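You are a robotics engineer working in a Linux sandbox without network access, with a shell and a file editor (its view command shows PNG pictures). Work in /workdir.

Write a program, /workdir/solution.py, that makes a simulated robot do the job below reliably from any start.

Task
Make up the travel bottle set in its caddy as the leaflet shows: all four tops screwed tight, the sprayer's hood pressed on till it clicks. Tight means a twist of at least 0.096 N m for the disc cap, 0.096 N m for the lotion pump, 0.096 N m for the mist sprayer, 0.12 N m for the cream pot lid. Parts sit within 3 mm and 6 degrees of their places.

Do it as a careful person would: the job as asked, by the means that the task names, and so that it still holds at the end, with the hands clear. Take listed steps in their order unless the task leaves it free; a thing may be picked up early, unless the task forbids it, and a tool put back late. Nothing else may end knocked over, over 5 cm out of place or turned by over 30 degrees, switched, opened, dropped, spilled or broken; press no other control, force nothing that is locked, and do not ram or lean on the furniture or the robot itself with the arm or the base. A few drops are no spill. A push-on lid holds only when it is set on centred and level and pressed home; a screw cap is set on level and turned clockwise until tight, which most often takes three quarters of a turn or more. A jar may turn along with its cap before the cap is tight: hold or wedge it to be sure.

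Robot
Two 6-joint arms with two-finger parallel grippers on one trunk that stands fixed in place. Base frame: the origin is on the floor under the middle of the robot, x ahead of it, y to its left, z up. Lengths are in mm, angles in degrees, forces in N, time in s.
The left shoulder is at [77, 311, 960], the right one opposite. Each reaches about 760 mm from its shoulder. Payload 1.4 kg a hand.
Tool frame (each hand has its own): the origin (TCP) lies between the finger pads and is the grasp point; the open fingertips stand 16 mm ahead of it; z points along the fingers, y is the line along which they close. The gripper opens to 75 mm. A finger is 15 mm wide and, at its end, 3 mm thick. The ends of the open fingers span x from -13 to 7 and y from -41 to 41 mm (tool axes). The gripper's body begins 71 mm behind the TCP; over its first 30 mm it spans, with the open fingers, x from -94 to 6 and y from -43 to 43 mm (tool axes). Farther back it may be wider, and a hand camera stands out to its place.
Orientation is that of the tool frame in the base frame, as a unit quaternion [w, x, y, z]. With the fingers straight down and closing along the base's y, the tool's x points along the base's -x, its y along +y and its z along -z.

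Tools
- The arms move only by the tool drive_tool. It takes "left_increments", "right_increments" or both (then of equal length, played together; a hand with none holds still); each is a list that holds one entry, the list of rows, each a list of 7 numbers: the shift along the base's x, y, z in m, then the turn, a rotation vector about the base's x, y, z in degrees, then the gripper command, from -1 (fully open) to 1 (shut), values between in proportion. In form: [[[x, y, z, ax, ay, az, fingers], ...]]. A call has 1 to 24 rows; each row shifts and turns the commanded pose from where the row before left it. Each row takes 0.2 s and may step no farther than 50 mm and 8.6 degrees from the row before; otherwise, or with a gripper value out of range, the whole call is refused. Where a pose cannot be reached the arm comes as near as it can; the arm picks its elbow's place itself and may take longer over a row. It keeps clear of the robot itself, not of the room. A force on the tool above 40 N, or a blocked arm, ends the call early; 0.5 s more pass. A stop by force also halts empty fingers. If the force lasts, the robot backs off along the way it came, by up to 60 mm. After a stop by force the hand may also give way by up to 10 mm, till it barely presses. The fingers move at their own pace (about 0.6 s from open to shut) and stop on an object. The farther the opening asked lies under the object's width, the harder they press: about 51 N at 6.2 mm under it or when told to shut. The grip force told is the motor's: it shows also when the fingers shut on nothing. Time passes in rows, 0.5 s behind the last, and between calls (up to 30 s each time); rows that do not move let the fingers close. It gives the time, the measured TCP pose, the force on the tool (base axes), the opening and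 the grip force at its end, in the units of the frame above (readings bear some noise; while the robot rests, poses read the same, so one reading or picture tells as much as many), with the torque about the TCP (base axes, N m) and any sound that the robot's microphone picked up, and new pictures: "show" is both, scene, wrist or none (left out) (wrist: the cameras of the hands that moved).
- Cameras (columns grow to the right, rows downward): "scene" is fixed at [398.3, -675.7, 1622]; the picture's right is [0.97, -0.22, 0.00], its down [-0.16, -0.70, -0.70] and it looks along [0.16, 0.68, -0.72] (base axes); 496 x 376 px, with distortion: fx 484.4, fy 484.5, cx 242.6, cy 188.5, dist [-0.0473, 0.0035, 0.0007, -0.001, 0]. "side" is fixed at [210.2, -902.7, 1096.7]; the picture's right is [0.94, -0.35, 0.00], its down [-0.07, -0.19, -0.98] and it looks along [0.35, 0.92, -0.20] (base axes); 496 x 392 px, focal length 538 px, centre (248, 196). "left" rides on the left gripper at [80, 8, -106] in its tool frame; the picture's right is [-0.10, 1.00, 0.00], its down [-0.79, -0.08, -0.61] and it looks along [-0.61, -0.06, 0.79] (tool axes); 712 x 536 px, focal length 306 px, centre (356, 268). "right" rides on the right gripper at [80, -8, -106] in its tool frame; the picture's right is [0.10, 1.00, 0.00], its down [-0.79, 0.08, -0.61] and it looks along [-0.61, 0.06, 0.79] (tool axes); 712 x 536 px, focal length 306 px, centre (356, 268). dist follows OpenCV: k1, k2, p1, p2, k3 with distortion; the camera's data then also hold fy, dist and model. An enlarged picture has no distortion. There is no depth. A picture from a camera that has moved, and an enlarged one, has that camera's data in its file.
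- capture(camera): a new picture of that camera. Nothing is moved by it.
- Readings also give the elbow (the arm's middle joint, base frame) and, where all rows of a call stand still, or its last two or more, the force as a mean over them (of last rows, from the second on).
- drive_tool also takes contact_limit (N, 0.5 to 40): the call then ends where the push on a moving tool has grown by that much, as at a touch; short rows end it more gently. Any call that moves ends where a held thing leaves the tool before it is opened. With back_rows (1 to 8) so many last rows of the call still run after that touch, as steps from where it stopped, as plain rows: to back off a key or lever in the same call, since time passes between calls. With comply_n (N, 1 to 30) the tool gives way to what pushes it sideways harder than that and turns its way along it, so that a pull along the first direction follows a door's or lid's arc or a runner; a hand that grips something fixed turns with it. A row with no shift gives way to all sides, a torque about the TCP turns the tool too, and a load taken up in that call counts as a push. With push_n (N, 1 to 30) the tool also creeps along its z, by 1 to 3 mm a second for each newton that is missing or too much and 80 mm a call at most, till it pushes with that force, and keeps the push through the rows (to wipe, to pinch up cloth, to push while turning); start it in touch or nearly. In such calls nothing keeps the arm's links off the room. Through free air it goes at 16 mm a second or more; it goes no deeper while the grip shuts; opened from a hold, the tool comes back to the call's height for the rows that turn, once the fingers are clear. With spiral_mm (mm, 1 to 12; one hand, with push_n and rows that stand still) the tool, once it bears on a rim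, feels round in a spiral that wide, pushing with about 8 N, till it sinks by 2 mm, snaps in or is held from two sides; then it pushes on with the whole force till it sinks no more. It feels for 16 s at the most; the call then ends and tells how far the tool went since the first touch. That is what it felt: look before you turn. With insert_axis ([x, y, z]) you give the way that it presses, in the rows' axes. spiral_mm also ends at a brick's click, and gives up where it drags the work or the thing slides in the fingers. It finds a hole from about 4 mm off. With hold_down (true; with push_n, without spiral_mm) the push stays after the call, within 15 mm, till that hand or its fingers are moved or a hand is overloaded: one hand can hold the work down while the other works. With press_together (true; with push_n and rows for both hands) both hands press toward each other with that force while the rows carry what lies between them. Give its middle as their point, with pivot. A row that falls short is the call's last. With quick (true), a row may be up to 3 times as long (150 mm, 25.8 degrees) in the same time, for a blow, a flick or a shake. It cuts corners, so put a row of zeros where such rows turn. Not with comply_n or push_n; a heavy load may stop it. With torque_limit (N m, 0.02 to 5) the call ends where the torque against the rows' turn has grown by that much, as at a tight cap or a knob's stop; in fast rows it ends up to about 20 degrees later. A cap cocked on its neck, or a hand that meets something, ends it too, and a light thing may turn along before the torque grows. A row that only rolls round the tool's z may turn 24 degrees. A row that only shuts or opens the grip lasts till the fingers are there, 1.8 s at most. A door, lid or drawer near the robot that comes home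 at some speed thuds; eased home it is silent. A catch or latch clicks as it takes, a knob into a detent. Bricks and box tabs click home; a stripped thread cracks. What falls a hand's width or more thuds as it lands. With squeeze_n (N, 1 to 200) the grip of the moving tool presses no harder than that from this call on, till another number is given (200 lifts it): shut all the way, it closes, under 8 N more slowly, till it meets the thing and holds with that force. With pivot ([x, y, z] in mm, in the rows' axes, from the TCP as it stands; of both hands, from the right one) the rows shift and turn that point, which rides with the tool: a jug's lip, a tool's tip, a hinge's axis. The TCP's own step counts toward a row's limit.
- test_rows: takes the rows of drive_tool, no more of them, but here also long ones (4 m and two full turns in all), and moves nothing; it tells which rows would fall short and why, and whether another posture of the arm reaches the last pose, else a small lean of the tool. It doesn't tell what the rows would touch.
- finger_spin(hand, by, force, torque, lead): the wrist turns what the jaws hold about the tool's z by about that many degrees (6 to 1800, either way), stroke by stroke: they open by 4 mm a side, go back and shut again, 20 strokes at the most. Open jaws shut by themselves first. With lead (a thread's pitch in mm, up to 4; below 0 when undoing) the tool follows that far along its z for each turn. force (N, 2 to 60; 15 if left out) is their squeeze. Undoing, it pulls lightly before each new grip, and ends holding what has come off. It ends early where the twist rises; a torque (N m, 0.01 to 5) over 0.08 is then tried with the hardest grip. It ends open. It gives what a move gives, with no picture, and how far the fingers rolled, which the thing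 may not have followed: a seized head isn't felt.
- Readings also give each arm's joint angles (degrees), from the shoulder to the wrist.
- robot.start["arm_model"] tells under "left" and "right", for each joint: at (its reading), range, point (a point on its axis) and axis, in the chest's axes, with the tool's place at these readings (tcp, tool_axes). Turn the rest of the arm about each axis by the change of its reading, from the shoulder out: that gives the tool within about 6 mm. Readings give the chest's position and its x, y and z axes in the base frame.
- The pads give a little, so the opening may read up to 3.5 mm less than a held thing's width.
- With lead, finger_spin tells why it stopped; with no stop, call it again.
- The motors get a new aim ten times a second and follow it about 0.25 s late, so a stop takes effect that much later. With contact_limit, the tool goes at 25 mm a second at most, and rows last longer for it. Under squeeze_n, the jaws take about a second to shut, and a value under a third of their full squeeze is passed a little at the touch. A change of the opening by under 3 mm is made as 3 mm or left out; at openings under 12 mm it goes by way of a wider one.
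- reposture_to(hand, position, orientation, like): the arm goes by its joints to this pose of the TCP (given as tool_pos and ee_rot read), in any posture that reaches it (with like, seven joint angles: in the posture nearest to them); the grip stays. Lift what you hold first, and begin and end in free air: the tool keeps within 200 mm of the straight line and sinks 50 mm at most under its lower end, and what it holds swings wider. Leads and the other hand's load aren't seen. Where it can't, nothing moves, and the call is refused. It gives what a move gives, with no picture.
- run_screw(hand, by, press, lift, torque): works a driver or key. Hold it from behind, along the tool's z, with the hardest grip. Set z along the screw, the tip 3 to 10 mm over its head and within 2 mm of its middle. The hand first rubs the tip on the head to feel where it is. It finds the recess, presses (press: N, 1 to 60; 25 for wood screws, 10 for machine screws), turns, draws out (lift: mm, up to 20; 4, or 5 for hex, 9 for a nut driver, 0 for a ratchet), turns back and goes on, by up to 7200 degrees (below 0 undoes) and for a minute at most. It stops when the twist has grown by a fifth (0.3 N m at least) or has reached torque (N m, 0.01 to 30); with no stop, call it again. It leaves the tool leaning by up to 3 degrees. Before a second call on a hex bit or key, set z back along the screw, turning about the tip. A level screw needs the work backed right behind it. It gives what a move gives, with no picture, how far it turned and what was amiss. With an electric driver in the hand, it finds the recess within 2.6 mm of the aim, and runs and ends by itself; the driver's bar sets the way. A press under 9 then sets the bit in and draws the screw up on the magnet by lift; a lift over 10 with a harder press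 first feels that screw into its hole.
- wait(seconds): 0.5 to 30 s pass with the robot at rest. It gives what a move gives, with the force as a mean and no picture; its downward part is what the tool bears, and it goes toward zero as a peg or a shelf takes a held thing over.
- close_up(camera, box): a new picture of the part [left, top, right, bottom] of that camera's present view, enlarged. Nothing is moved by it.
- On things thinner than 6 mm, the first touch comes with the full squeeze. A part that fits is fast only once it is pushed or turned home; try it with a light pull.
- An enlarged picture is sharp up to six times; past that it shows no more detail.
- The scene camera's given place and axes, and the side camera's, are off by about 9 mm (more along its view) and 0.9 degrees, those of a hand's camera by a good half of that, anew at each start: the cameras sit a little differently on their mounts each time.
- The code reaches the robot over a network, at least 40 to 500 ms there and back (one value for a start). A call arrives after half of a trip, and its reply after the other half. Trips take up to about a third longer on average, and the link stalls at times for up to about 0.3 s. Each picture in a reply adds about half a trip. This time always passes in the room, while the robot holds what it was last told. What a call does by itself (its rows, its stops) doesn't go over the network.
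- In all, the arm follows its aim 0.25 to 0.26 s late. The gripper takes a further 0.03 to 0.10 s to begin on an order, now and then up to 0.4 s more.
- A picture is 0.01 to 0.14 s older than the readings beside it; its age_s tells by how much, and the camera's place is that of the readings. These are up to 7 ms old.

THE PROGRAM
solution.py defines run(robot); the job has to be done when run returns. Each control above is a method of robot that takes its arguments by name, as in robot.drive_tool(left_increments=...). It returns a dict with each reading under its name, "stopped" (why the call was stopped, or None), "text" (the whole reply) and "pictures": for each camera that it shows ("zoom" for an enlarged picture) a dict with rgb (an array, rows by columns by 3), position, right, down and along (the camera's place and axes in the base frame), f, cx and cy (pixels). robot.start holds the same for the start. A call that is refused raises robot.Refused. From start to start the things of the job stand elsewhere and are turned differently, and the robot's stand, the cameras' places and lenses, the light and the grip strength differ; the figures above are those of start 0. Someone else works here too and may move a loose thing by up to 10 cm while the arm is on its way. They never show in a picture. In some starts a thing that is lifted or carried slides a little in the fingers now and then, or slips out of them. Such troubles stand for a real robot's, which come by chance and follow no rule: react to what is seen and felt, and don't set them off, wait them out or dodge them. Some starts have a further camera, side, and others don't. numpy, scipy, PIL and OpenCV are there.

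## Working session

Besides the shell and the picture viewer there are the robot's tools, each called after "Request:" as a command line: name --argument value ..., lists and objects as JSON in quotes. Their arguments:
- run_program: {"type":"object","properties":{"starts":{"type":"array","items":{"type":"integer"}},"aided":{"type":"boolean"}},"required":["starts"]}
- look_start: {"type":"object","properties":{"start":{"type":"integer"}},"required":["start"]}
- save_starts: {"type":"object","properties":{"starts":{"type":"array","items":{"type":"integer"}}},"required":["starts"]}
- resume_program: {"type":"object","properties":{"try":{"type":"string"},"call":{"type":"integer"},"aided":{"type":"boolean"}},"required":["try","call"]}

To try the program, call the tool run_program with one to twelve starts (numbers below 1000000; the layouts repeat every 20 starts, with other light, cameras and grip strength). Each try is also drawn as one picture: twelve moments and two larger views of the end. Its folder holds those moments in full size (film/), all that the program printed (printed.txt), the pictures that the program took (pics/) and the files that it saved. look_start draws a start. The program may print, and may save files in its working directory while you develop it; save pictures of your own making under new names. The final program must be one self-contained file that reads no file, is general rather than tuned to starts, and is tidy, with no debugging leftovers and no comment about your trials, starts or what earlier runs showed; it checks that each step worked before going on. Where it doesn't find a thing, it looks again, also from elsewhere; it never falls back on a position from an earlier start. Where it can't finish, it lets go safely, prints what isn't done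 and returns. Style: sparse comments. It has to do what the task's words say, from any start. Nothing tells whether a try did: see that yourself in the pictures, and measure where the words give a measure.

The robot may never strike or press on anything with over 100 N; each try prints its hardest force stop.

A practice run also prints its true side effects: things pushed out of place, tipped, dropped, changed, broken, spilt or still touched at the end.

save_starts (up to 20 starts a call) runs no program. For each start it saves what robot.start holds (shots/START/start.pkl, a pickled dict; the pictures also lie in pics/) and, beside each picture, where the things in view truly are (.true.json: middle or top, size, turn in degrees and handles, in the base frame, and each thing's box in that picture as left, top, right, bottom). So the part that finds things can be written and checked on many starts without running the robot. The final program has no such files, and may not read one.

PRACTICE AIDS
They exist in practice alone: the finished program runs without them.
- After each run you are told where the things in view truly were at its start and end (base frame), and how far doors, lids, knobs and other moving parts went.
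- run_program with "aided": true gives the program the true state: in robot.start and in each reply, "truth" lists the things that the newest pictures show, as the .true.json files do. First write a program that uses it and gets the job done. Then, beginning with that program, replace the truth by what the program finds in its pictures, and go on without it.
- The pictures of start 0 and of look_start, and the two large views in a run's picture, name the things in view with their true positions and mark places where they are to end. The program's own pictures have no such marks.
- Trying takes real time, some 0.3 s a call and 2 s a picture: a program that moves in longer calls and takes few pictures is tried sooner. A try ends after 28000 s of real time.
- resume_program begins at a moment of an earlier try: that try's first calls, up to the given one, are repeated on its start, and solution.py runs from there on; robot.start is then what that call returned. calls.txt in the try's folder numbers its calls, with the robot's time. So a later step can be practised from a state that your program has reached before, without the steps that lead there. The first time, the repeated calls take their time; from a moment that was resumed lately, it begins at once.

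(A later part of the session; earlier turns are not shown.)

```bash
cd /workdir && cat src/g_handle.py
```

```text
# ---------------------------------------------------------------- taking, carrying and setting down

class Grip(NamedTuple):
    height: float  # of the pads' corner, over the thing's origin
    past: float  # how far that corner reaches past the thing's axis
    width: float
    opening: float
    squeeze: float


GRIPS = {'green': Grip(42, 8, 34, 58, 30), 'orange': Grip(42, 8, 34, 58, 30), 'blue': Grip(42, 8, 34, 58, 30),
         'pot': Grip(27, 8, 42, 62, 30), 'disc': Grip(4, 2, 25.5, 46, 20), 'lid': Grip(4, 2, 42, 58, 20),
         'pump': Grip(4, 0, 26, 53, 20), 'sprayer': Grip(4, 2, 26, 46, 20), 'hood': Grip(9, 2, 26, 46, 12)}
TILTS = (50, 56, 44, 62, 38, 70, 30, 76, 20)
HEADINGS = np.arange(-112, 113, 4)
LANDED = 2.8  # mm over its place, up to which a thing counts as down
FLEX = 0.55  # mm by which the readings sink for each N that the hand bears


def downward(force):
    return np.array([0, 0, -force, 0, 0, 0.0])


class Spot(NamedTuple):
    """A place on a base. A thing has to come straight down to it by its depth, at a multiple of its step in yaw.

    With a drop, the thing is let go that high over the place, and may lean as it is let go.
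    """
    base: Thing
    offset: np.ndarray
    depth: float
    step: float = 4
    drop: float = 0
    lean: float = 0

    def pose(self, yaw, height=0.0):
        return self.base.T @ upright(self.offset + height * UP, yaw)


class Handler(Mover):

    def watch(self, arm, *things, least=0.45):
        """Looks, and makes sure that the things are where they are taken to be."""
        view = self.look(arm, *things)
        for thing in things:
            if thing.support > 60 and thing.match < 0.65:
                shown, share = view.share(thing)
                if share * (shown > 0.2) < (0.35 if thing.match < least else -0.6):
                    say('      share', thing.name, '%.2f %.2f match %.2f' % (shown, share, thing.match))
                    raise Trouble(f'the {thing.name} is not where it was')
        if view.match() < FAIR_MATCH:
            raise Trouble(f'the {arm.name} camera does not show what was expected')
        return view

    def hold_pose(self, thing, heading, tilt):
        grip = GRIPS[thing.name]
        if thing.period == 90:
            heading += wrap(yaw_of(thing.T) - heading, 90)
        return grip_pose(thing.place, heading, tilt, grip.height, grip.past)

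    @staticmethod
    def nozzle_gap(thing, T):
        """By how much the fingers miss the pump's nozzle as they close; 4 mm are plenty."""
        if thing.name != 'pump':
            return 4
        fingers = np.vstack([solid.skin(2)[0] for solid in hand_solids(26)[:4:2]])
        return min(4, thing.shape.solids[-1].distance(apply(inv(thing.T) @ T, fingers)).min())

    def pick(self, arm, thing, tilt, spot):
        """The best heading from which to take the thing to the spot at this tilt: (ease, heading)."""
        headings = wrap(yaw_of(thing.T), 90) + np.array([-90, 0, 90]) if thing.period == 90 else HEADINGS[::2]
        best, opening = (-1.0, 0), GRIPS[thing.name].opening
        stops = [thing.T, shifted(thing.T, (thing.depth + 12) * UP)]
        if spot.step == 360:
            headings, stops = HEADINGS, stops + [spot.pose(0), spot.pose(0, spot.depth + 12)]
        poses = [self.hold_pose(thing, heading, tilt) for heading in headings]
        eases = [self.ease(arm, [stop @ inv(thing.T) @ T for stop in stops], opening) for T in poses]
        for ease, heading, T in sorted(zip(eases, headings, poses), key=lambda r: abs(r[1]) / 100 - r[0]):
            if ease > best[0] + 1 and self.nozzle_gap(thing, T) > 3:
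                best = max(best, (min(ease, self.access(arm, T, opening)[0]), heading), key=first)
        return best

    def landing(self, arm, thing, local, spot):
        """The best yaw for the thing, held like this, at the spot: (ease, yaw). Tops get room to turn clockwise."""
        opening, best, was = GRIPS[thing.name].opening, (-1.0, 0), (thing.local, thing.parent)
        thing.parent = None
        for yaw in np.arange(0, 360, spot.step):
            thing.local = spot.pose(yaw, spot.drop)
            T = thing.local @ inv(local)
            if abs(heading_of(T)) < 115:
                ease = self.ease(arm, [T, shifted(T, (max(spot.depth - spot.drop, 0) + 12) * UP)], opening)
                bonus = 0.01 * heading_of(T) if spot.base in self.things[3:] else -0.01 * abs(heading_of(T))
                if ease >= 0 and min(ease, 8) + bonus > best[0]:
                    ease = min(ease, self.access(arm, T, opening)[0])
                    if ease >= 0:
                        best = max(best, (max(0, min(ease, 8) + bonus), yaw), key=first)
        thing.local, thing.parent = was
        return best

    def plan(self, thing, spot):
        """The arm, heading and tilt with which the thing can be taken to the spot, or None."""
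        best = (-9, None)
        for tilt, arm in product(TILTS, self.arms):
            cost = abs(tilt - TILTS[0]) / 8
            ease, heading = self.pick(arm, thing, tilt, spot) if 8 - cost > best[0] else (-1, 0)
            if ease >= 0:
                ease = min(ease, self.landing(arm, thing, inv(self.hold_pose(thing, heading, tilt)) @ thing.T, spot)[0])
            if ease >= 0:
                best = max(best, (min(ease, 8) - cost, (arm, heading, tilt)), key=first)
        return best[1]

    def free_spots(self, thing):
        """Spots on the front of the board with nothing near, the most open first."""
        others = np.vstack([apply(inv(self.board.T) @ t.T, t.shape.spots) for t in self.things[1:]
                            if t.known and thing not in t.line()])
        places = grid(range(-110, 1, 25), range(-200, 201, 25), (0,))
        room = np.array([np.linalg.norm(others[:, :2] - place[:2], axis=1).min() for place in places])
        merit = np.minimum(room, 75) - 0.1 * np.linalg.norm(places - (-70, 25, 0), axis=1)
        return [Spot(self.board, places[k], 0, 15) for k in np.argsort(-merit) if room[k] > 45][:14]

    def relay(self, thing, spot):
        """A free spot from which the thing can be taken to the spot, and the plan for getting it there."""
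        for stop in self.free_spots(thing) if thing.name not in TUBED else ():
            was = thing.local, thing.parent
            thing.local, thing.parent = stop.pose(0), None
            onward = self.plan(thing, spot)
            thing.local, thing.parent = was
            plan = onward and self.plan(thing, stop)
            if plan:
                return stop, plan
        raise Trouble(f'no way to bring the {thing.name} to its place')

    def approach(self, arm, thing, heading, tilt):
        """Brings the open fingers round the thing, looking at it on the way."""
        opening = GRIPS[thing.name].opening

        def stand():
            ease, T = self.access(arm, self.hold_pose(thing, heading, tilt), opening)
            if ease < -3:
                raise Trouble(f'no room to grip the {thing.name}')
            return T
        self.make_way(arm)
        arm.fingers(opening)
        above = self.raised(arm, stand(), thing.shape.corners[:, 2].max() + 10)
        self.travel(arm, above, straight=False)
        self.watch(arm, *thing.line()[::-1], least=0.45 if thing.parent else 0.6)
        if norm(gap(stand(), arm.T)) > 12:
            self.travel(arm, stand())
            self.watch(arm, thing)
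        arm.glide(between(arm.T, self.hold_pose(thing, heading, tilt), 10, 3))
        self.watch(arm, thing)

    def close_on(self, arm, thing, heading, tilt, squeeze):
        """Shuts the fingers on the thing, anew if the hand has strayed meanwhile."""
        for tolerance in (4, 4, 5, 6):
            goal = self.hold_pose(thing, heading, tilt)
            arm.settle(goal)
            arm.fingers(0, squeeze)
            if not self.grips(arm, thing):
                raise Trouble(f'the fingers did not close on the {thing.name}')
            say('      closed', thing.name, arm.opening, gap(arm.T, goal))
            if arm.T[2, 3] > goal[2, 3] + 3:
                arm.follow([goal])  # the thing may have come up with the hand
                say('      lowered', gap(arm.T, goal))
            if norm(gap(arm.T, goal)[:3]) < tolerance:
                return
            self.open(arm, thing)
            self.watch(arm, thing)
        raise Trouble(f'the hand does not get to the {thing.name}')

    @staticmethod
    def grips(arm, thing):
        return -4 < arm.opening - GRIPS[thing.name].width < 0.7

    @staticmethod
    def open(arm, thing):
        arm.relax()
        arm.fingers(GRIPS[thing.name].opening)
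        arm.held = None

    def take(self, thing, arm, heading, tilt):
        """Grips the thing and lifts it free. The pads centre it and square it up."""
        self.approach(arm, thing, heading, tilt)
        self.close_on(arm, thing, heading, tilt, GRIPS[thing.name].squeeze)
        if thing.parent is self.block:
            self.holes[thing] = Spot(self.block, thing.local[:3, 3], TUBE)
        local = inv(arm.T) @ thing.T
        axis = unit(local[:3, 2] * (1, 0, 1))
        level = np.c_[np.cross((0, 1, 0), axis), (0, 1, 0), axis]
        yaw = yaw_of(level.T @ local[:3, :3])
        yaw -= wrap(yaw, 90) * (thing.period == 90)
        thing.seat(arm, pose(local[:3, 3] * (1, 0, 1), level @ rot(UP * yaw)), GRIPPED)
        arm.held = thing
        arm.glide(between(arm.T, shifted(arm.T, (thing.depth + 12) * UP), 8))

    def check_hold(self, arm, *things, least=2.5, bumped=False):
        """Looks at the things and at what the hand holds. Gives whether that has slid in the fingers.

        A picture hardly tells a lean from a shift along the view, so a lean is believed more
        readily where the thing has also sunk in the fingers or has met something.
        """
        thing = arm.held
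        if not self.grips(arm, thing):
            raise Trouble(f'the {thing.name} has slipped out of the fingers')
        view = self.watch(arm, *things)
        if thing.match > 0.8 and norm(thing.stray(thing.shape.middle)) < min(least, 2):
            return False
        to_beat = max(thing.match - 0.08 if thing.match > 0.8 else thing.match + 0.08, 0.6)
        held, best = view.state(), (to_beat, thing.rest)
        for slack, turn in ((SHIFTED, 0), (SLIPPED, 0), (SLIPPED, 18), (SLIPPED, -18)):
            if not turn or best[0] < 0.8:
                thing.slack, thing.local = slack, turn_about(np.zeros(3), (0, turn, 0)) @ thing.rest
                view.snap(thing, 1.3)
                view.fit(arm.T, ())
                bonus = 0 if slack is SHIFTED else 0.02 if bumped or thing.stray()[2] < -1.5 else -0.15
                say('      hold', thing.name, slack[4], turn, 'match %.2f -> %.2f' % (held[1][self.things.index(thing)][1], thing.match), bonus, thing.stray(thing.shape.middle))
                if thing.support > 40:
                    best = max(best, (thing.match + bonus, thing.local), key=first)
                view.restore(held)
        thing.slack, thing.local = GRIPPED, best[1]
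        if norm(thing.stray(thing.shape.middle)) < least:
            view.restore(held)
            return False
        say('SLID' if least else '      taken', thing.name, thing.stray(thing.shape.middle))
        thing.seat(arm, thing.local, GRIPPED)
        return True

    def sink(self, arm, goal, lowest=-9):
        """Lowers the hand through goal(height) till it bears some 3 N, and eases off. Gives the height reached."""
        def height():
            return arm.T[2, 3] - goal(0)[2, 3]
        aim, push = height(), 0
        while push < 3 and height() > lowest:
            before = height()
            if push or before - aim > 4:
                aim, push = before, max(push + 1.5, 2)
            else:
                aim -= 4
            if arm.follow([goal(aim)], [downward(push)]):
                return height()
            say('      sink %.1f aim %.1f' % (height(), aim), gap(arm.T, goal(height())), push)
            if push and before - height() > 2.5:
                aim, push = height(), 0
        reached = height() + FLEX * push
        arm.relax()
        return reached

    def deliver(self, arm, spot):
        """Lowers the held thing onto the spot. Gives False where it cannot get there as it is held."""
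        thing = arm.held
        bases = [t for t in spot.base.line()[::-1] if t is not self.board]
        aims = [0, 0, 2, -2, 3.5, -3.5]  # a camera is least sure along its view, so later tries differ along it

        def hold():
            return thing.local @ pose(R=rot(spot.lean * thing.local[1, :3]))

        def goal(height):
            T = spot.pose(yaw, height) @ inv(hold())
            return shifted(T, aims[0] * ahead(T))

        def stays_at(height):
            if norm(gap(goal(height), arm.T)) > 15:
                self.travel(arm, goal(height))
            else:
                arm.settle(goal(height), tries=2)
            return not self.check_hold(arm, *bases, bumped=attempt > 0)

        def lower():
            """Gives the height at which the thing has stuck, or about 0."""
            if thing.name in TUBED:
                arm.follow(between(arm.T, goal(spot.depth - 18), 4))
                if arm.T[2, 3] > goal(spot.depth - 9)[2, 3]:
                    return spot.depth
                arm.glide(between(arm.T, goal(max(spot.drop, 22)), 6))
                if not spot.drop and self.check_hold(arm, *bases, least=5):
                    return 22
                arm.settle(goal(max(spot.drop, 18)))
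            if not spot.drop:
                return self.sink(arm, goal)
            arm.settle(goal(spot.drop))
            return 0
        for attempt in range(10):
            ease, yaw = self.landing(arm, thing, hold(), spot)
            if ease < 0:
                return False
            top = max(spot.depth, spot.drop)
            if stays_at(top + 12) and stays_at(top + 5):
                arm.settle(goal(top + 3))
                height = lower()
                say('   landed', thing.name, '%.1f' % height, aims[0])
                if not self.grips(arm, thing):
                    raise Trouble(f'the {thing.name} has slipped out of the fingers')
                if LANDED < height < 10:  # a top that has caught its thread would lift its flask
                    self.check_hold(arm, *bases, least=1.5, bumped=True)
                    height = min(height, thing.place[2] - spot.pose(0)[2, 3])
                    say('   seen %.1f' % height)
                if height <= LANDED:
                    return True
                arm.glide(between(arm.T, shifted(arm.T, (spot.depth + 10 - height) * UP), 8))
                aims.append(aims.pop(0))
        raise Trouble(f'the {thing.name} does not go down into its place')

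    def withdraw(self, arm):
        arm.glide(between(arm.T, self.access(arm, arm.T, arm.opening)[1], 10))

    def set_down(self, arm, *stops):
        """Stands the held thing on the board, or in its hole in the block, to be gripped anew."""
        thing = arm.held
        if thing.name in TUBED:
            spots = [self.holes[thing]._replace(step=step) for step in (thing.period, 4) if step]
            ways = [(drop, 0) for drop in (0, 8, 18, 30)]
        else:
            spots = [*stops, *self.free_spots(thing)]
            leans = (0, 7, -7) if thing.shape.middle[2] > 30 else (0, 7, -7, 14, -14, 21, -21)
            ways = [(0, 0)] + [(4 + abs(lean) / 4, lean) for lean in leans]
        spot = next((spot for (drop, lean), spot in product(ways, spots)
                     if self.deliver(arm, spot._replace(drop=drop, lean=lean))), None)
        if spot is None:
            raise Trouble(f'no place to set the {thing.name} down')
        self.open(arm, thing)
        yaw = yaw_of(thing.T)
        if thing.name in TUBED:
            thing.put(upright(spot.pose(0)[:3, 3], yaw), self.block, STANDING, TUBE)
        else:
            thing.put(upright((*thing.place[:2], self.board.place[2]), yaw))
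        self.withdraw(arm)
        self.watch(arm, thing)

    def bring(self, thing, spot):
        """Takes the thing, unless a hand has it, and lowers it onto the spot. Gives the arm, which still holds it."""
        for _ in range(6):
            arm, stop = thing.parent, spot
            if arm not in self.arms:
                plan = self.plan(thing, spot)
                if not plan:
                    stop, plan = self.relay(thing, spot)
                arm = plan[0]
                say('PLAN', thing.name, arm.name, plan[1:], stop.base.name, stop.offset)
                self.take(thing, *plan)
                self.check_hold(arm, least=0)
            self.make_way(arm)
            if stop is spot and self.deliver(arm, spot):
                thing.depth = spot.depth
                return arm
            self.set_down(arm, *[stop] * (stop is not spot))
        raise Trouble(f'the {thing.name} could not be brought to its place')

    def retreat(self, arm):
        """Gets the hand, with what it still holds, up and out from among the things."""
        if arm.held and not self.grips(arm, arm.held):
            say('DROPPED', arm.held.name)
            arm.held.lose()
            arm.held = None
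        arm.relax()
        if arm.held:
            lifts = [shifted(arm.T, lift * UP) for lift in range(0, 81, 10)]
            arm.glide(between(arm.T, next((T for T in lifts if self.clearance(arm, T) > 8), lifts[-1]), 8))
        elif self.clearance(arm, arm.T) < 15:
            if arm.grip == 0 and arm.opening > 5:
                arm.fingers(arm.opening + 18)
            self.withdraw(arm)
        self.travel(arm, self.raised(arm, arm.T, 130), straight=False)
```

```bash
cd /workdir && cat src/h_job.py && cat src/f_motion.py
```

```text
# ---------------------------------------------------------------- the job

class Thread(NamedTuple):
    flask: str
    start: float  # the top's height on the flask when it is set on
    depth: float
    tilt: float  # of the hand that turns it
    tight: float  # N m


THREADS = {'disc': Thread('green', 82.8, 6, 50, 0.096), 'pump': Thread('orange', 82.8, 6 + TUBE, 62, 0.096),
           'sprayer': Thread('blue', 82.8, 6 + TUBE, 50, 0.096), 'lid': Thread('pot', 46.8, 4.5, 50, 0.12)}
PITCH, THREAD_LENGTH = 3.0, 6.0
HOOD_SET, HOOD_HOME = 18.4, 17.4  # heights on the sprayer
STEPS = ('green', 'orange', 'blue', 'pot', 'disc', 'pump', 'sprayer', 'hood', 'lid')


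class Job(Handler):

    def __init__(self, robot):
        super().__init__(robot)
        self.holes = {}

    def seat(self, thing):
        """Puts a bottle or the pot into its pocket."""
        y, _, top = POCKETS[thing.name]
        if thing.parent is not self.caddy:
            spot = Spot(self.caddy, np.array([0, y, CADDY_FLOOR]), top - CADDY_FLOOR, 90)
            arm = self.bring(thing, spot)
            self.open(arm, thing)
            thing.seat(self.caddy, upright(spot.offset), SEATED)
            self.withdraw(arm)
            self.watch(arm, self.caddy, thing)

    def swing(self, top):
        """The arm, the tilt and the run of headings that give the longest stroke, down to the thread's end."""
        thread, was, best = THREADS[top.name], top.local, (0, None)
        top.local = upright((thread.start - THREAD_LENGTH) * UP, yaw_of(was))
        for tilt, arm in product(TILTS[:6], self.arms):
            run = []
            for heading in HEADINGS:
                clear = self.ease(arm, [self.hold_pose(top, heading, tilt)], GRIPS[top.name].opening) > 2
                run = run + [heading] if clear else []
                best = max(best, (4 * len(run) - 2 * abs(tilt - thread.tilt), (arm, tilt, run)), key=first)
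        top.local = was
        if best[0] < 8:
            raise Trouble(f'no room to turn the {top.name}')
        return best[1]

    def stroke(self, arm, top, readings):
        """Turns the held top clockwise as far as the hand has room. Gives the angle, and whether it is tight.

        The twist is read against the usual reading of earlier strokes. It climbs steeply at the
        thread's end, and stays level above the least twist where the caddy turns along.
        """
        start, axis, least = arm.T, top.parent.place, THREADS[top.name].tight
        turned, twists, tight = 0, [0, 0], False

        def goal(angle):
            return shifted(turn_about(axis, -angle * UP) @ start, -PITCH * angle / 360 * UP)

        def ease(angle):
            return self.ease(arm, [goal(angle)], GRIPS[top.name].opening)
        cramped = np.clip(ease(0) - 2, -3, 0)
        while not tight and self.grips(arm, top):
            steps = [1.5] if max(twists[-2:]) > 0.06 else [3] if len(twists) < 4 else [3, 6, 9, 12]
            angles = list(takewhile(lambda angle: ease(angle) >= cramped, np.add(turned, steps)))
            if not angles:
                break
            turned, path = angles[-1], [goal(angle) for angle in angles[::-2][::-1]]
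            if arm.follow(path, [downward(2)] * len(path)):
                raise Trouble(f'the {arm.name} arm was stopped while turning the {top.name}')
            twists.append(arm.twist - np.median(readings))
            if twists[-1] < 0.06:
                readings.append(arm.twist)
            lasting = min(twists[-16:]) > 0.06 and np.median(twists[-16:]) > least + 0.02
            tight = lasting or twists[-2] > least + 0.02 and twists[-1] > least + 0.09
        say('   stroke', top.name, turned, np.array(twists[2:]), 'base %.2f' % np.median(readings), arm.opening)
        self.open(arm, top)
        top.seat(top.parent, nudged(top.local, (0, 0, -PITCH * turned / 360, 0, 0, -turned)), THREADED)
        return turned, tight

    @staticmethod
    def circle(arm, top, goal):
        """Swings the open fingers round the top to the goal."""
        angle = heading_of(arm.T) - heading_of(goal)
        arm.glide([turn_about(top.place, a * UP) @ goal for a in np.linspace(angle, 0, 2 + int(abs(angle) / 5))[1:]])

    def gauge(self, arm, top):
        """Looks how the top stands on its thread. Gives its height."""
        view = self.watch(arm, self.caddy, top)
        if top.name == 'pump':
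            self.find_nozzle([view], 54)
        top.rest = upright(top.local[2, 3] * UP, yaw_of(top.local))
        say('   height %.1f' % top.local[2, 3], 'yaw %.0f' % yaw_of(top.local), 'caddy', self.caddy.place, '%.1f' % yaw_of(self.caddy.T))
        return top.local[2, 3]

    def regrip(self, top, arm, tilt, run):
        """Grips the top as early in the swing as a nozzle lets it."""
        def free(heading):
            return min(2.5, self.nozzle_gap(top, self.hold_pose(top, heading, tilt)))
        for _ in range(3):
            roomy = [heading for heading in run[:0:-1] if arm.room(self.hold_pose(top, heading, tilt)) > 7]
            heading = max(roomy or run[:0:-1], key=free)
            self.circle(arm, top, self.hold_pose(top, heading, tilt))
            self.gauge(arm, top)
            if free(heading) > 1:
                return self.close_on(arm, top, heading, tilt, 40)
        raise Trouble(f'no grip on the {top.name}')

    def set_on(self, top):
        """Sets a top on its flask and gives it the first stroke."""
        thread = THREADS[top.name]
        flask = self.named[thread.flask]
        spot = Spot(flask, thread.start * UP, thread.depth)
        facing = spot._replace(step=360)  # the thread has whole turns, so a nozzle ends up as it is set on
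        if top.name == 'pump' and (top.parent in self.arms or self.plan(top, facing)):
            spot = facing
        arm = self.bring(top, spot)
        save_state(self, top.name + '_on')
        top.seat(flask, upright(thread.start * UP, yaw_of(inv(flask.T) @ top.T)), THREADED)
        arm.held, start = None, arm.T
        self.stroke(arm, top, [0.04] * 3)
        self.circle(arm, top, start)
        self.withdraw(arm)
        self.watch(arm, *top.line()[::-1])

    def screw(self, top):
        """Screws a top on, till it is tight and has sunk by the thread's length."""
        thread, readings, total, stops = THREADS[top.name], [0.04] * 3, 0, 0
        if top.parent is not self.named[thread.flask]:
            self.set_on(top)
        arm, tilt, run = self.swing(top)
        say('SWING', arm.name, tilt, run[0], run[-1])
        middle = run[len(run) // 2]
        self.approach(arm, top, middle, tilt)
        while stops < 3 and total < 1100:
            self.regrip(top, arm, tilt, run)
            turned, tight = self.stroke(arm, top, readings)
            total, stops = total + max(turned, 20), (stops + 1) * tight
            if not turned or tight and self.gauge(arm, top) < thread.start - THREAD_LENGTH + 0.6:
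                break
        self.circle(arm, top, self.hold_pose(top, middle, tilt))
        self.withdraw(arm)
        self.watch(arm, *top.line()[::-1])
        say('TIGHT', top.name, stops, total, 'height %.1f' % top.local[2, 3], 'caddy', self.caddy.place, yaw_of(self.caddy.T))
        if not stops or top.local[2, 3] > thread.start - 1.5:
            raise Trouble(f'the {top.name} does not screw down')

    def cover(self, hood):
        """Sets the hood on the sprayer and presses it home."""
        sprayer = self.named['sprayer']
        if hood.parent is not sprayer:
            arm = self.bring(hood, Spot(sprayer, HOOD_SET * UP, 36.2 - HOOD_SET))
            self.open(arm, hood)
            hood.seat(sprayer, upright(HOOD_SET * UP), PERCHED)
            self.withdraw(arm)
            self.watch(arm, self.caddy, hood)
            save_state(self, 'hood_on')
        self.press(hood)

    def press(self, hood):
        """Presses on the middle of the hood with the shut fingertips, harder each time, till it clicks."""
        def goal(height, heading, tilt):
            return grip_pose(hood.place, heading, tilt, hood.shape.corners[:, 2].max() + height, 0)

        def merit(arm, heading, tilt):
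            ease = self.ease(arm, [goal(height, heading, tilt) for height in (4, 20)], 0)
            bearing = np.degrees(np.arctan2(*(hood.place - arm.shoulder)[1::-1]))
            return min(ease, 4) - tilt / 3 - abs(heading - bearing) / 5 - 100 * (ease < 1)
        arm, *stance = best = max(product(self.arms, HEADINGS, range(30, 71, 4)), key=lambda choice: merit(*choice))
        if merit(*best) < -99:
            raise Trouble('the hood is out of reach')
        say('PRESS', arm.name, stance)
        self.make_way(arm)
        arm.fingers(0, 20)
        push = np.r_[0.08 * ahead(goal(0, *stance)) - UP, 0, 0, 0]
        for force in (19, 21, 23):
            self.travel(arm, goal(14, *stance))
            self.watch(arm, self.caddy, hood)
            say('   hood', hood.local[:3, 3], lean_of(hood.T))
            arm.settle(goal(4, *stance))
            reached = self.sink(arm, lambda height: goal(height, *stance))
            say('   touch %.1f' % reached)
            if reached < -3.5:
                raise Trouble('the fingers do not feel the hood')
            touch = goal(reached - 0.5, *stance)
            forces = [*np.linspace(0, force, 10)[1:], *[force] * 4, *np.linspace(force, 0, 6)[1:]]
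            arm.follow([touch] * len(forces), [f * push for f in forces])
            clicked = 'snap' in arm.heard or 'click' in arm.heard
            say('   press', force, gap(arm.T, touch), arm.heard)
            arm.glide(between(arm.T, goal(14, *stance), 8))
            if clicked:
                hood.seat(hood.parent, upright(HOOD_HOME * UP), PERCHED)
                self.withdraw(arm)
                self.watch(arm, self.caddy, hood)
                say('HOOD', hood.local[:3, 3], lean_of(hood.T))
                return
        raise Trouble('the hood does not click')

    def undone(self):
        return [name for name in STEPS if not self.named[name].done]

    def work(self):
        """Does the steps in their order. It looks everything over at the start, after a trouble and at the end."""
        self.calibrate()
        troubles = []
        for _ in range(20):
            try:
                for arm in self.arms:
                    self.retreat(arm)
                self.survey()
                if not self.undone():
                    return
                for name in self.undone():
                    step = self.seat if name in POCKETS else self.screw if name in THREADS else self.cover
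                    step(self.named[name])
                    self.named[name].done = True
                    save_state(self, name)
            except Trouble as trouble:
                say('TROUBLE', self.undone()[:1], trouble)
                troubles.append(self.undone())
                repeats = troubles.count(self.undone())
                if repeats > 5:
                    raise
                for arm in self.arms:
                    arm.doubt(0.1 * repeats)

    def stand_down(self):
        """Sets down whatever a hand holds, and takes the hands away."""
        for arm in self.arms if self.board.known else ():
            try:
                self.retreat(arm)
                if arm.held:
                    self.set_down(arm)
                self.park(arm)
            except Trouble as trouble:
                print(f'The {arm.name} hand is not clear: {trouble}.')


def run(robot):
    job = Job(robot)
    try:
        job.work()
    except (Trouble, robot.Refused) as trouble:
        print(f'Stopped: {trouble}.')
    job.stand_down()
    print('Not done: ' + ', '.join(job.undone()) + '.' if job.undone() else 'The set is made up.')


# ---------------------------------------------------------------- moving among the things

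PAD_CORNER = np.array([6.7, 0.0, 16.0])
# Where a hand looks at the board from: x, y, z, heading and tilt.
LOOKOUTS = (((-165, 130, 230, -20, 12), (-60, 150, 200, -20, 18), (-130, 60, 190, 5, 30)),
            ((-190, 20, 220, 0, 20), (-110, 240, 200, -45, 25), (-20, 70, 200, -15, 40)))


def grip_pose(place, heading, tilt, height, past):
    """The tool's pose with the pads' lowest corner so high over a place, and so far past it."""
    R = hand_turn(heading, tilt)
    return pose(place + height * UP + past * rot(UP * heading)[:, 0] - R @ PAD_CORNER, R)


def ahead(T):
    """The level direction in which a hand points."""
    return rot(UP * heading_of(T))[:, 0]


def inward(arm, T):
    """The level direction from a pose to the arm's shoulder."""
    return unit((arm.shoulder - T[:3, 3]) * (1, 1, 0))


def drawn_back(arm, T, distances):
    """The pose, then the pose drawn back along the hand and toward the shoulder by each distance."""
    return [T] + [shifted(T, far * way) for far in distances for way in (-ahead(T), inward(arm, T))]


class Mover(Scene):

    def extent(self, arm, T, opening=None, load=True):
        """Points all over the hand, and over what it holds, at a pose."""
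        P = arm.points(opening)
        if arm.held and load:
            tube = grid((0,), (0,), range(-int(TUBE) * (arm.held.name in TUBED), 1, 6))
            P = np.vstack([P, apply(arm.held.local, np.vstack([arm.held.shape.spots, arm.held.shape.corners, tube]))])
        return apply(T, P)

    def clearance(self, arm, T, opening=None, load=True):
        """The least gap between the hand, with what it holds, and anything else."""
        P = self.extent(arm, T, opening, load)
        least = min(40.0, P[:, 2].min() - self.board.place[2] + BOARD[2])
        for thing in self.things:
            if thing.known and arm not in thing.line():
                Q = apply(inv(thing.T), P)
                Q = Q[((Q > thing.shape.corners.min(0) - least) & (Q < thing.shape.corners.max(0) + least)).all(1)]
                if len(Q):
                    least = min([least] + [solid.distance(Q).min() for solid in thing.shape.solids])
        return least

    def ease(self, arm, poses, opening):
        """How comfortably the hand, without its load, takes these poses; below 0 it cannot."""
        ease = 10.0
        for T in poses:
            ease = min(ease, arm.room(T) - 3)
            if ease >= 0:
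                ease = min(ease, 3 * (self.clearance(arm, T, opening, load=False) - 2))
            if ease < 0:
                break
        return ease

    def access(self, arm, T, opening):
        """How comfortably the open hand gets to a pose and away, and the pose that it comes from."""
        ease, back = self.ease(arm, [T], opening), -ahead(T)
        shifts = -55 * T[:3, 2], 45 * UP + 20 * back, 55 * back + 15 * UP, 55 * UP, 50 * UP + 15 * inward(arm, T)
        best = (-99, shifted(T, shifts[0]))
        for k, shift in enumerate(shifts):
            if ease - k / 2 > best[0]:
                way = self.ease(arm, between(T, shifted(T, shift), 12), opening)
                best = max(best, (min(ease, way) - k / 2, shifted(T, shift)), key=first)
        return best

    def raised(self, arm, T, height):
        """The pose moved up, and back as far as the reach asks, till hand and load are so high over the board."""
        lift = max(0.0, self.board.place[2] + height - self.extent(arm, T)[:, 2].min())
        return max(drawn_back(arm, shifted(T, lift * UP), range(20, 161, 20)), key=lambda P: min(arm.room(P), 3))

    def route(self, arm, goal, straight):
        """A short clear way to the goal: straight if that is allowed, or up, across and down."""
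        stops, top = [arm.T, goal], max(arm.T[2, 3], goal[2, 3])
        ends = [(T[:3, 3], self.clearance(arm, T) - 1.5, arm.room(T) - 1) for T in stops]
        ways = [(0, (0, 1))] * straight
        for lift in (0, 15, 30, 50, 75, 100, 130):
            k = len(stops)
            for T in stops[:2]:
                stops += drawn_back(arm, shifted(T, (top + lift - T[2, 3]) * UP), (40, 90, 150))
            ways += [(1 + lift + 12 * (i + j), (0, k + i, k + 7 + j, 1)) for i in range(7) for j in range(7)]

        @cache
        def leg(i, j, margin):
            """The steps from stop to stop, or None. Near its ends a way may be as cramped as they are."""
            path = between(stops[i], stops[j]) if norm(gap(stops[i], stops[j])) > 1 else []
            for T in path[::-3] + path:
                needs = np.min([(margin, 0)] + [np.add(least, 0.15 * norm(T[:3, 3] - end)) for end, *least in ends], 0)
                if self.clearance(arm, T) < needs[0] or arm.room(T) < needs[1]:
                    return None
            return path
        for margin, (_, way) in product((14, 7, 2), sorted(ways)):
            legs = list(zip(way, way[1:]))
            if all(leg(i, j, margin) is not None for i, j in legs[::2] + legs[1::2]):
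                return [T for i, j in legs for T in leg(i, j, margin)]
        raise Trouble(f'no clear way for the {arm.name} arm')

    def travel(self, arm, goal, straight=True):
        path = self.route(arm, goal, straight)
        if path:
            arm.glide(path)

    def park(self, arm):
        goal = pose(arm.shoulder + (310, 70 * arm.sign, 20), hand_turn(0, 60))
        if norm(gap(goal, arm.T)) > 40:
            self.travel(arm, goal, straight=False)

    def make_way(self, arm):
        self.park(self.right if arm is self.left else self.left)

    def calibrate(self):
        """Finds each camera's seat on its hand, the board, and what one hand sees on it."""
        stands = ((330, 60, 30, 70), (270, 130, 60, 85), (330, 0, 70, 50))

        def go(arm, x, y, z, tilt):
            arm.glide(between(arm.T, pose(arm.shoulder + (x, y * arm.sign, z), hand_turn(0, tilt)), 30, 6))
        for arm in self.arms:
            if not any(go(arm, *stand) or self.find_mount(arm) for stand in stands):
                raise Trouble(f"the {arm.name} hand's fingers were not seen")
        for (lookouts, looker), stand in zip(product(LOOKOUTS, self.arms), stands[1:] + stands):
            if self.find_board() and self.find_missing(self.overview(looker, lookouts)) > 0.65:
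                return
            for thing in self.things:
                thing.lose()
            for arm in self.arms:
                arm.doubt(1)
                go(arm, *stand)
        raise Trouble('the board was not found')

    def overview(self, arm, lookouts):
        """Views of the whole board by one hand."""
        self.make_way(arm)
        views = []
        for x, y, z, heading, tilt in lookouts:
            place = apply(self.board.T, (x, y * arm.sign, z))
            self.travel(arm, self.raised(arm, pose(place, hand_turn(heading * arm.sign, tilt)), 150), False)
            views.append(self.look(arm).freeze())
        return views

    def review(self, views):
        """Forgets the things that the views do not show where they are taken to be. Gives the match of all edges."""
        totals = {thing: np.zeros(4) for thing in views[0].things[1:]}
        for view in views:
            view.fit(view.eye.T, totals)
            for thing, total in totals.items():
                shown, share = view.share(thing)
                total += shown, shown * share, thing.support, thing.support * thing.match
        say('   review', *['%s %.2f/%.1f %.2f/%d' % (t.name, v[1] / (v[0] + .01), v[0], v[3] / (v[2] + 1), v[2]) for t, v in totals.items()])
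        for thing, (shown, gain, support, hits) in totals.items():
            colour, edges = (gain + 0.1) / (shown + 0.5), (hits + 30) / (support + 50)
            if thing.rest is None:
                gone = edges + colour / 2 < 0.6
            else:
                gone = edges < (0.8 if colour < -0.5 else 0.35)
            if gone and thing.known:
                thing.lose()
        _, _, support, hits = sum(totals.values(), np.zeros(4))
        return hits / (support + 50)

    def find_missing(self, views):
        for thing in self.things[1:]:
            if thing.local is None and (thing.name not in TUBED or self.block.known):
                if self.search(views, thing) and thing.name == 'pump':
                    self.find_nozzle(views)
        return self.review(views)

    def survey(self):
        """Finds all things that are not where they were last seen."""
        views = []
        for lookouts in LOOKOUTS:
            for arm in sorted(self.arms, key=lambda arm: abs(arm.T[1, 3])):
                views += self.overview(arm, lookouts)
            self.review(views)
            self.find_missing(views)
            missing = [thing.name for thing in self.things if not thing.known]
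            if not missing:
                return
        raise Trouble('not found: ' + ', '.join(missing))
```

```bash
cd /workdir && cat /tmp/p1.py; cat tools/dry.py; grep -n TILTS src/*.py
```

```text
import sys; sys.path.insert(0,'/workdir/tools')
from lk import *
for run in sys.argv[1:]:
  S,arm,named,truth,d,reset=next(looks(run,lambda d:d['named']==['lid'])); lid=S.named['lid']; spot=Spot(S.named['pot'],46.8*UP,4.5)
  out=[]
  for tilt,arm in product(TILTS,S.arms):
    e,h=S.pick(arm,lid,tilt,spot)
    l=S.landing(arm,lid,inv(S.hold_pose(lid,h,tilt))@lid.T,spot)
    if e>=0 or l[0]>=0: out.append('%s%d %.1f/%.1f'%(arm.name[0],tilt,e,l[0]))
  print(run,S.board.place,out,S.plan(lid,spot)[0].name,S.plan(lid,spot)[1:])
"""kinematic dry run: dry.py RUN seed [p_move p_slide p_drop]"""
import sys; sys.path.insert(0,'/workdir/tools')
from lk import *
import rep,traceback
def main(run,seed,pm=.15,ps=.06,pd=.01,verbose=False):
    rng=np.random.default_rng(seed)
    S=next(looks(run,lambda d:d['named']==['green']))[0]
    log=[]; stat=dict(calls=0,rows=0,looks=0,minclear=99,minroom=99)
    def say(*a):
        s=' '.join(map(str,a)).replace('np.float64','').replace('np.int64','')
        if s[:4] in('PLAN','SWIN','PRES','TROU','SLID','DROP','WARN','MOVE','TIGH'): log.append(s); verbose and print(s,flush=True)
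    rep.say=say; angle={}
    # another stand of the robot
    D=shifted(turn_about(S.board.place,UP*rng.normal(0,2)),rng.normal(0,1,3)*(8,10,8))
    for t in S.things:
        if t.parent is None: t.move(D@t.T)
    def near(arm):
        c=[t for t in S.things[3:] if t.known and t.name in GRIPS]
        t=min(c,key=lambda t:norm(apply(arm.T,PAD_CORNER)-t.place-GRIPS[t.name].height*UP))
        return t if norm(apply(arm.T,PAD_CORNER)-t.place-GRIPS[t.name].height*UP)<20 and not (t.name=='hood' and t.parent is S.named['sprayer']) else None
    def follow(arm,path,push=None):
        stat['calls']+=1; stat['rows']+=len(path)+2
        h0=heading_of(arm.T); top=near(arm) if arm.grip==0 and not arm.held and arm.opening>5 else None
        if path:
            fine=[T for a,b in zip([arm.T]+path,path) for T in between(a,b,10,3)]
            if arm.grip>0 or arm.held:
                c=min(S.clearance(arm,T,load=not arm.held or (len(path)>8 and traceback.extract_stack()[-4].name not in ("take","deliver","lower","retreat"))) for T in fine[::2]+fine[-1:])
                if c<0 : say('WARN clearance %.1f'%c,arm.name,traceback.extract_stack()[-3].name,traceback.extract_stack()[-4].name)
                stat['minclear']=min(stat['minclear'],round(c,1))
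            r=min(arm.room(T) for T in fine[::3]+fine[-1:]); stat['minroom']=min(stat['minroom'],round(r,1))
            if r<-2: say('WARN room %.1f'%r,arm.name,traceback.extract_stack()[-3].name,traceback.extract_stack()[-4].name)
            arm.reading=arm.command=arm.reading_for(shifted(path[-1],rng.normal(0,1,3)*(.5,.6,.8)))
        arm.T,arm.slope=arm.model(arm.reading,arm.play); arm.lead=np.zeros(6); arm.bias=np.zeros(6); arm.heard='snap'
        arm.twist=.04+rng.normal(0,.02)
        if top and top.name in THREADS and top.parent in S.things[3:]:
            a=angle[top]=angle.get(top,0)+h0-heading_of(arm.T)
            arm.twist+=np.clip((a-693)/15,0,1)*THREADS[top.name].tight*1.25+np.clip((a-720)*.04,0,.15)
            if a>722: S.caddy.move(turn_about(top.place,-UP*(a-722)*.7)@shifted(S.caddy.T,rng.normal(0,1,3)*(1,1,0))); angle[top]=722
        if arm.held and len(path)>6 and rng.random()<pd and arm.held.name not in TUBED:
            t=arm.held; arm.opening=0; lost[t]=place(t); return 'the held thing left the tool'
    def fingers(arm,opening,squeeze=None):
        stat['calls']+=1; stat['rows']+=5; arm.grip=opening; t=arm.held or near(arm)
        arm.opening=opening or (GRIPS[t.name].width-.8 if t and t not in lost else 0)
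    lost={}
    def place(t):
        for _ in range(999):
            a=rng.uniform(0,7); p=t.place+rng.uniform(50,100)*np.array([np.cos(a),np.sin(a),0]); p[2]=S.board.place[2]
            q=apply(inv(S.board.T),p)
            if (np.abs(q[:2])<(130,240)).all() and all(np.linalg.norm(apply(o.T,o.shape.spots)[:,:2]-p[:2],axis=1).min()>40 for o in S.things[1:] if o is not t and o.known): break
        say('MOVE',t.name,q.round()); return upright(p,rng.uniform(-45,45))
    class V:
        def freeze(s): return s
    def look(arm,*things): stat['looks']+=1; return V()
    moved=set()
    def watch(arm,*things,least=0):
        stat['looks']+=1
        t=things[-1] if things else None
        if least==.6 and t not in moved and t.name in GRIPS:
            moved.add(t)
            if rng.random()<pm: t.move(place(t)); raise Trouble('moved')
    def check_hold(arm,*things,least=0,bumped=0):
        t=arm.held; stat['looks']+=1
        if not S.grips(arm,t): raise Trouble('slipped')
        if rng.random()<ps and not least:
            k=rng.choice([.3,1]); a=rng.choice([-1,1,1])*k*rng.uniform(10,20)
            t.seat(arm,shifted(turn_about(np.zeros(3),(0,-a,0))@t.local,arm.T[2,:3]*(1,0,1)*-k*rng.uniform(2,7)*min(1,t.shape.middle[2]/20+.3)),GRIPPED); say('SLID',t.name,round(a)); return True
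    def sink(arm,goal,lowest=0): follow(arm,[goal(0)]); stat['calls']+=5; return 0
    def review(views):
        for t,T in lost.items(): t.put(T)
        lost.clear()
    Arm.follow=follow; Arm.fingers=fingers
    S.look=look; S.watch=watch; S.check_hold=check_hold; S.sink=sink; S.review=review; S.find_nozzle=lambda *a:None; S.calibrate=lambda:None
    t0=time.time(); err=None
    try: S.work(); S.stand_down()
    except Trouble as e: err='FAILED '+str(e)
    except Exception: err='CRASH '+traceback.format_exc()
    odd=[l for l in log if l[:4] in('TROU','WARN') and 'moved' not in l]
    print(run,seed,err or 'ok',stat,'plans',sum(l[:4]=='PLAN' for l in log),'caddy %.0f'%wrap(yaw_of(S.caddy.T)-yaw_of(S.board.T)),'%.0fs'%(time.time()-t0),flush=True)
    if not verbose and (err or odd):
        for i,l in enumerate(log):
            if l in odd or l[:4] in('MOVE','SLID') or (i+1<len(log) and log[i+1] in odd): print('      ',l[:150])
if __name__=='__main__':
    if sys.argv[1]=='many':
        for seed in range(int(sys.argv[2]),int(sys.argv[3])): main('021_start'+'012568'[seed%6],seed,*map(float,sys.argv[4:]))
    else: main(sys.argv[1],int(sys.argv[2]),*map(float,sys.argv[3:]),verbose=True)
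src/g_handle.py:16:TILTS = (50, 56, 44, 62, 38, 70, 30, 76, 20)
src/g_handle.py:105:        for tilt, arm in product(TILTS, self.arms):
src/g_handle.py:106:            cost = abs(tilt - TILTS[0]) / 8
src/h_job.py:41:        for tilt, arm in product(TILTS[:6], self.arms):
```

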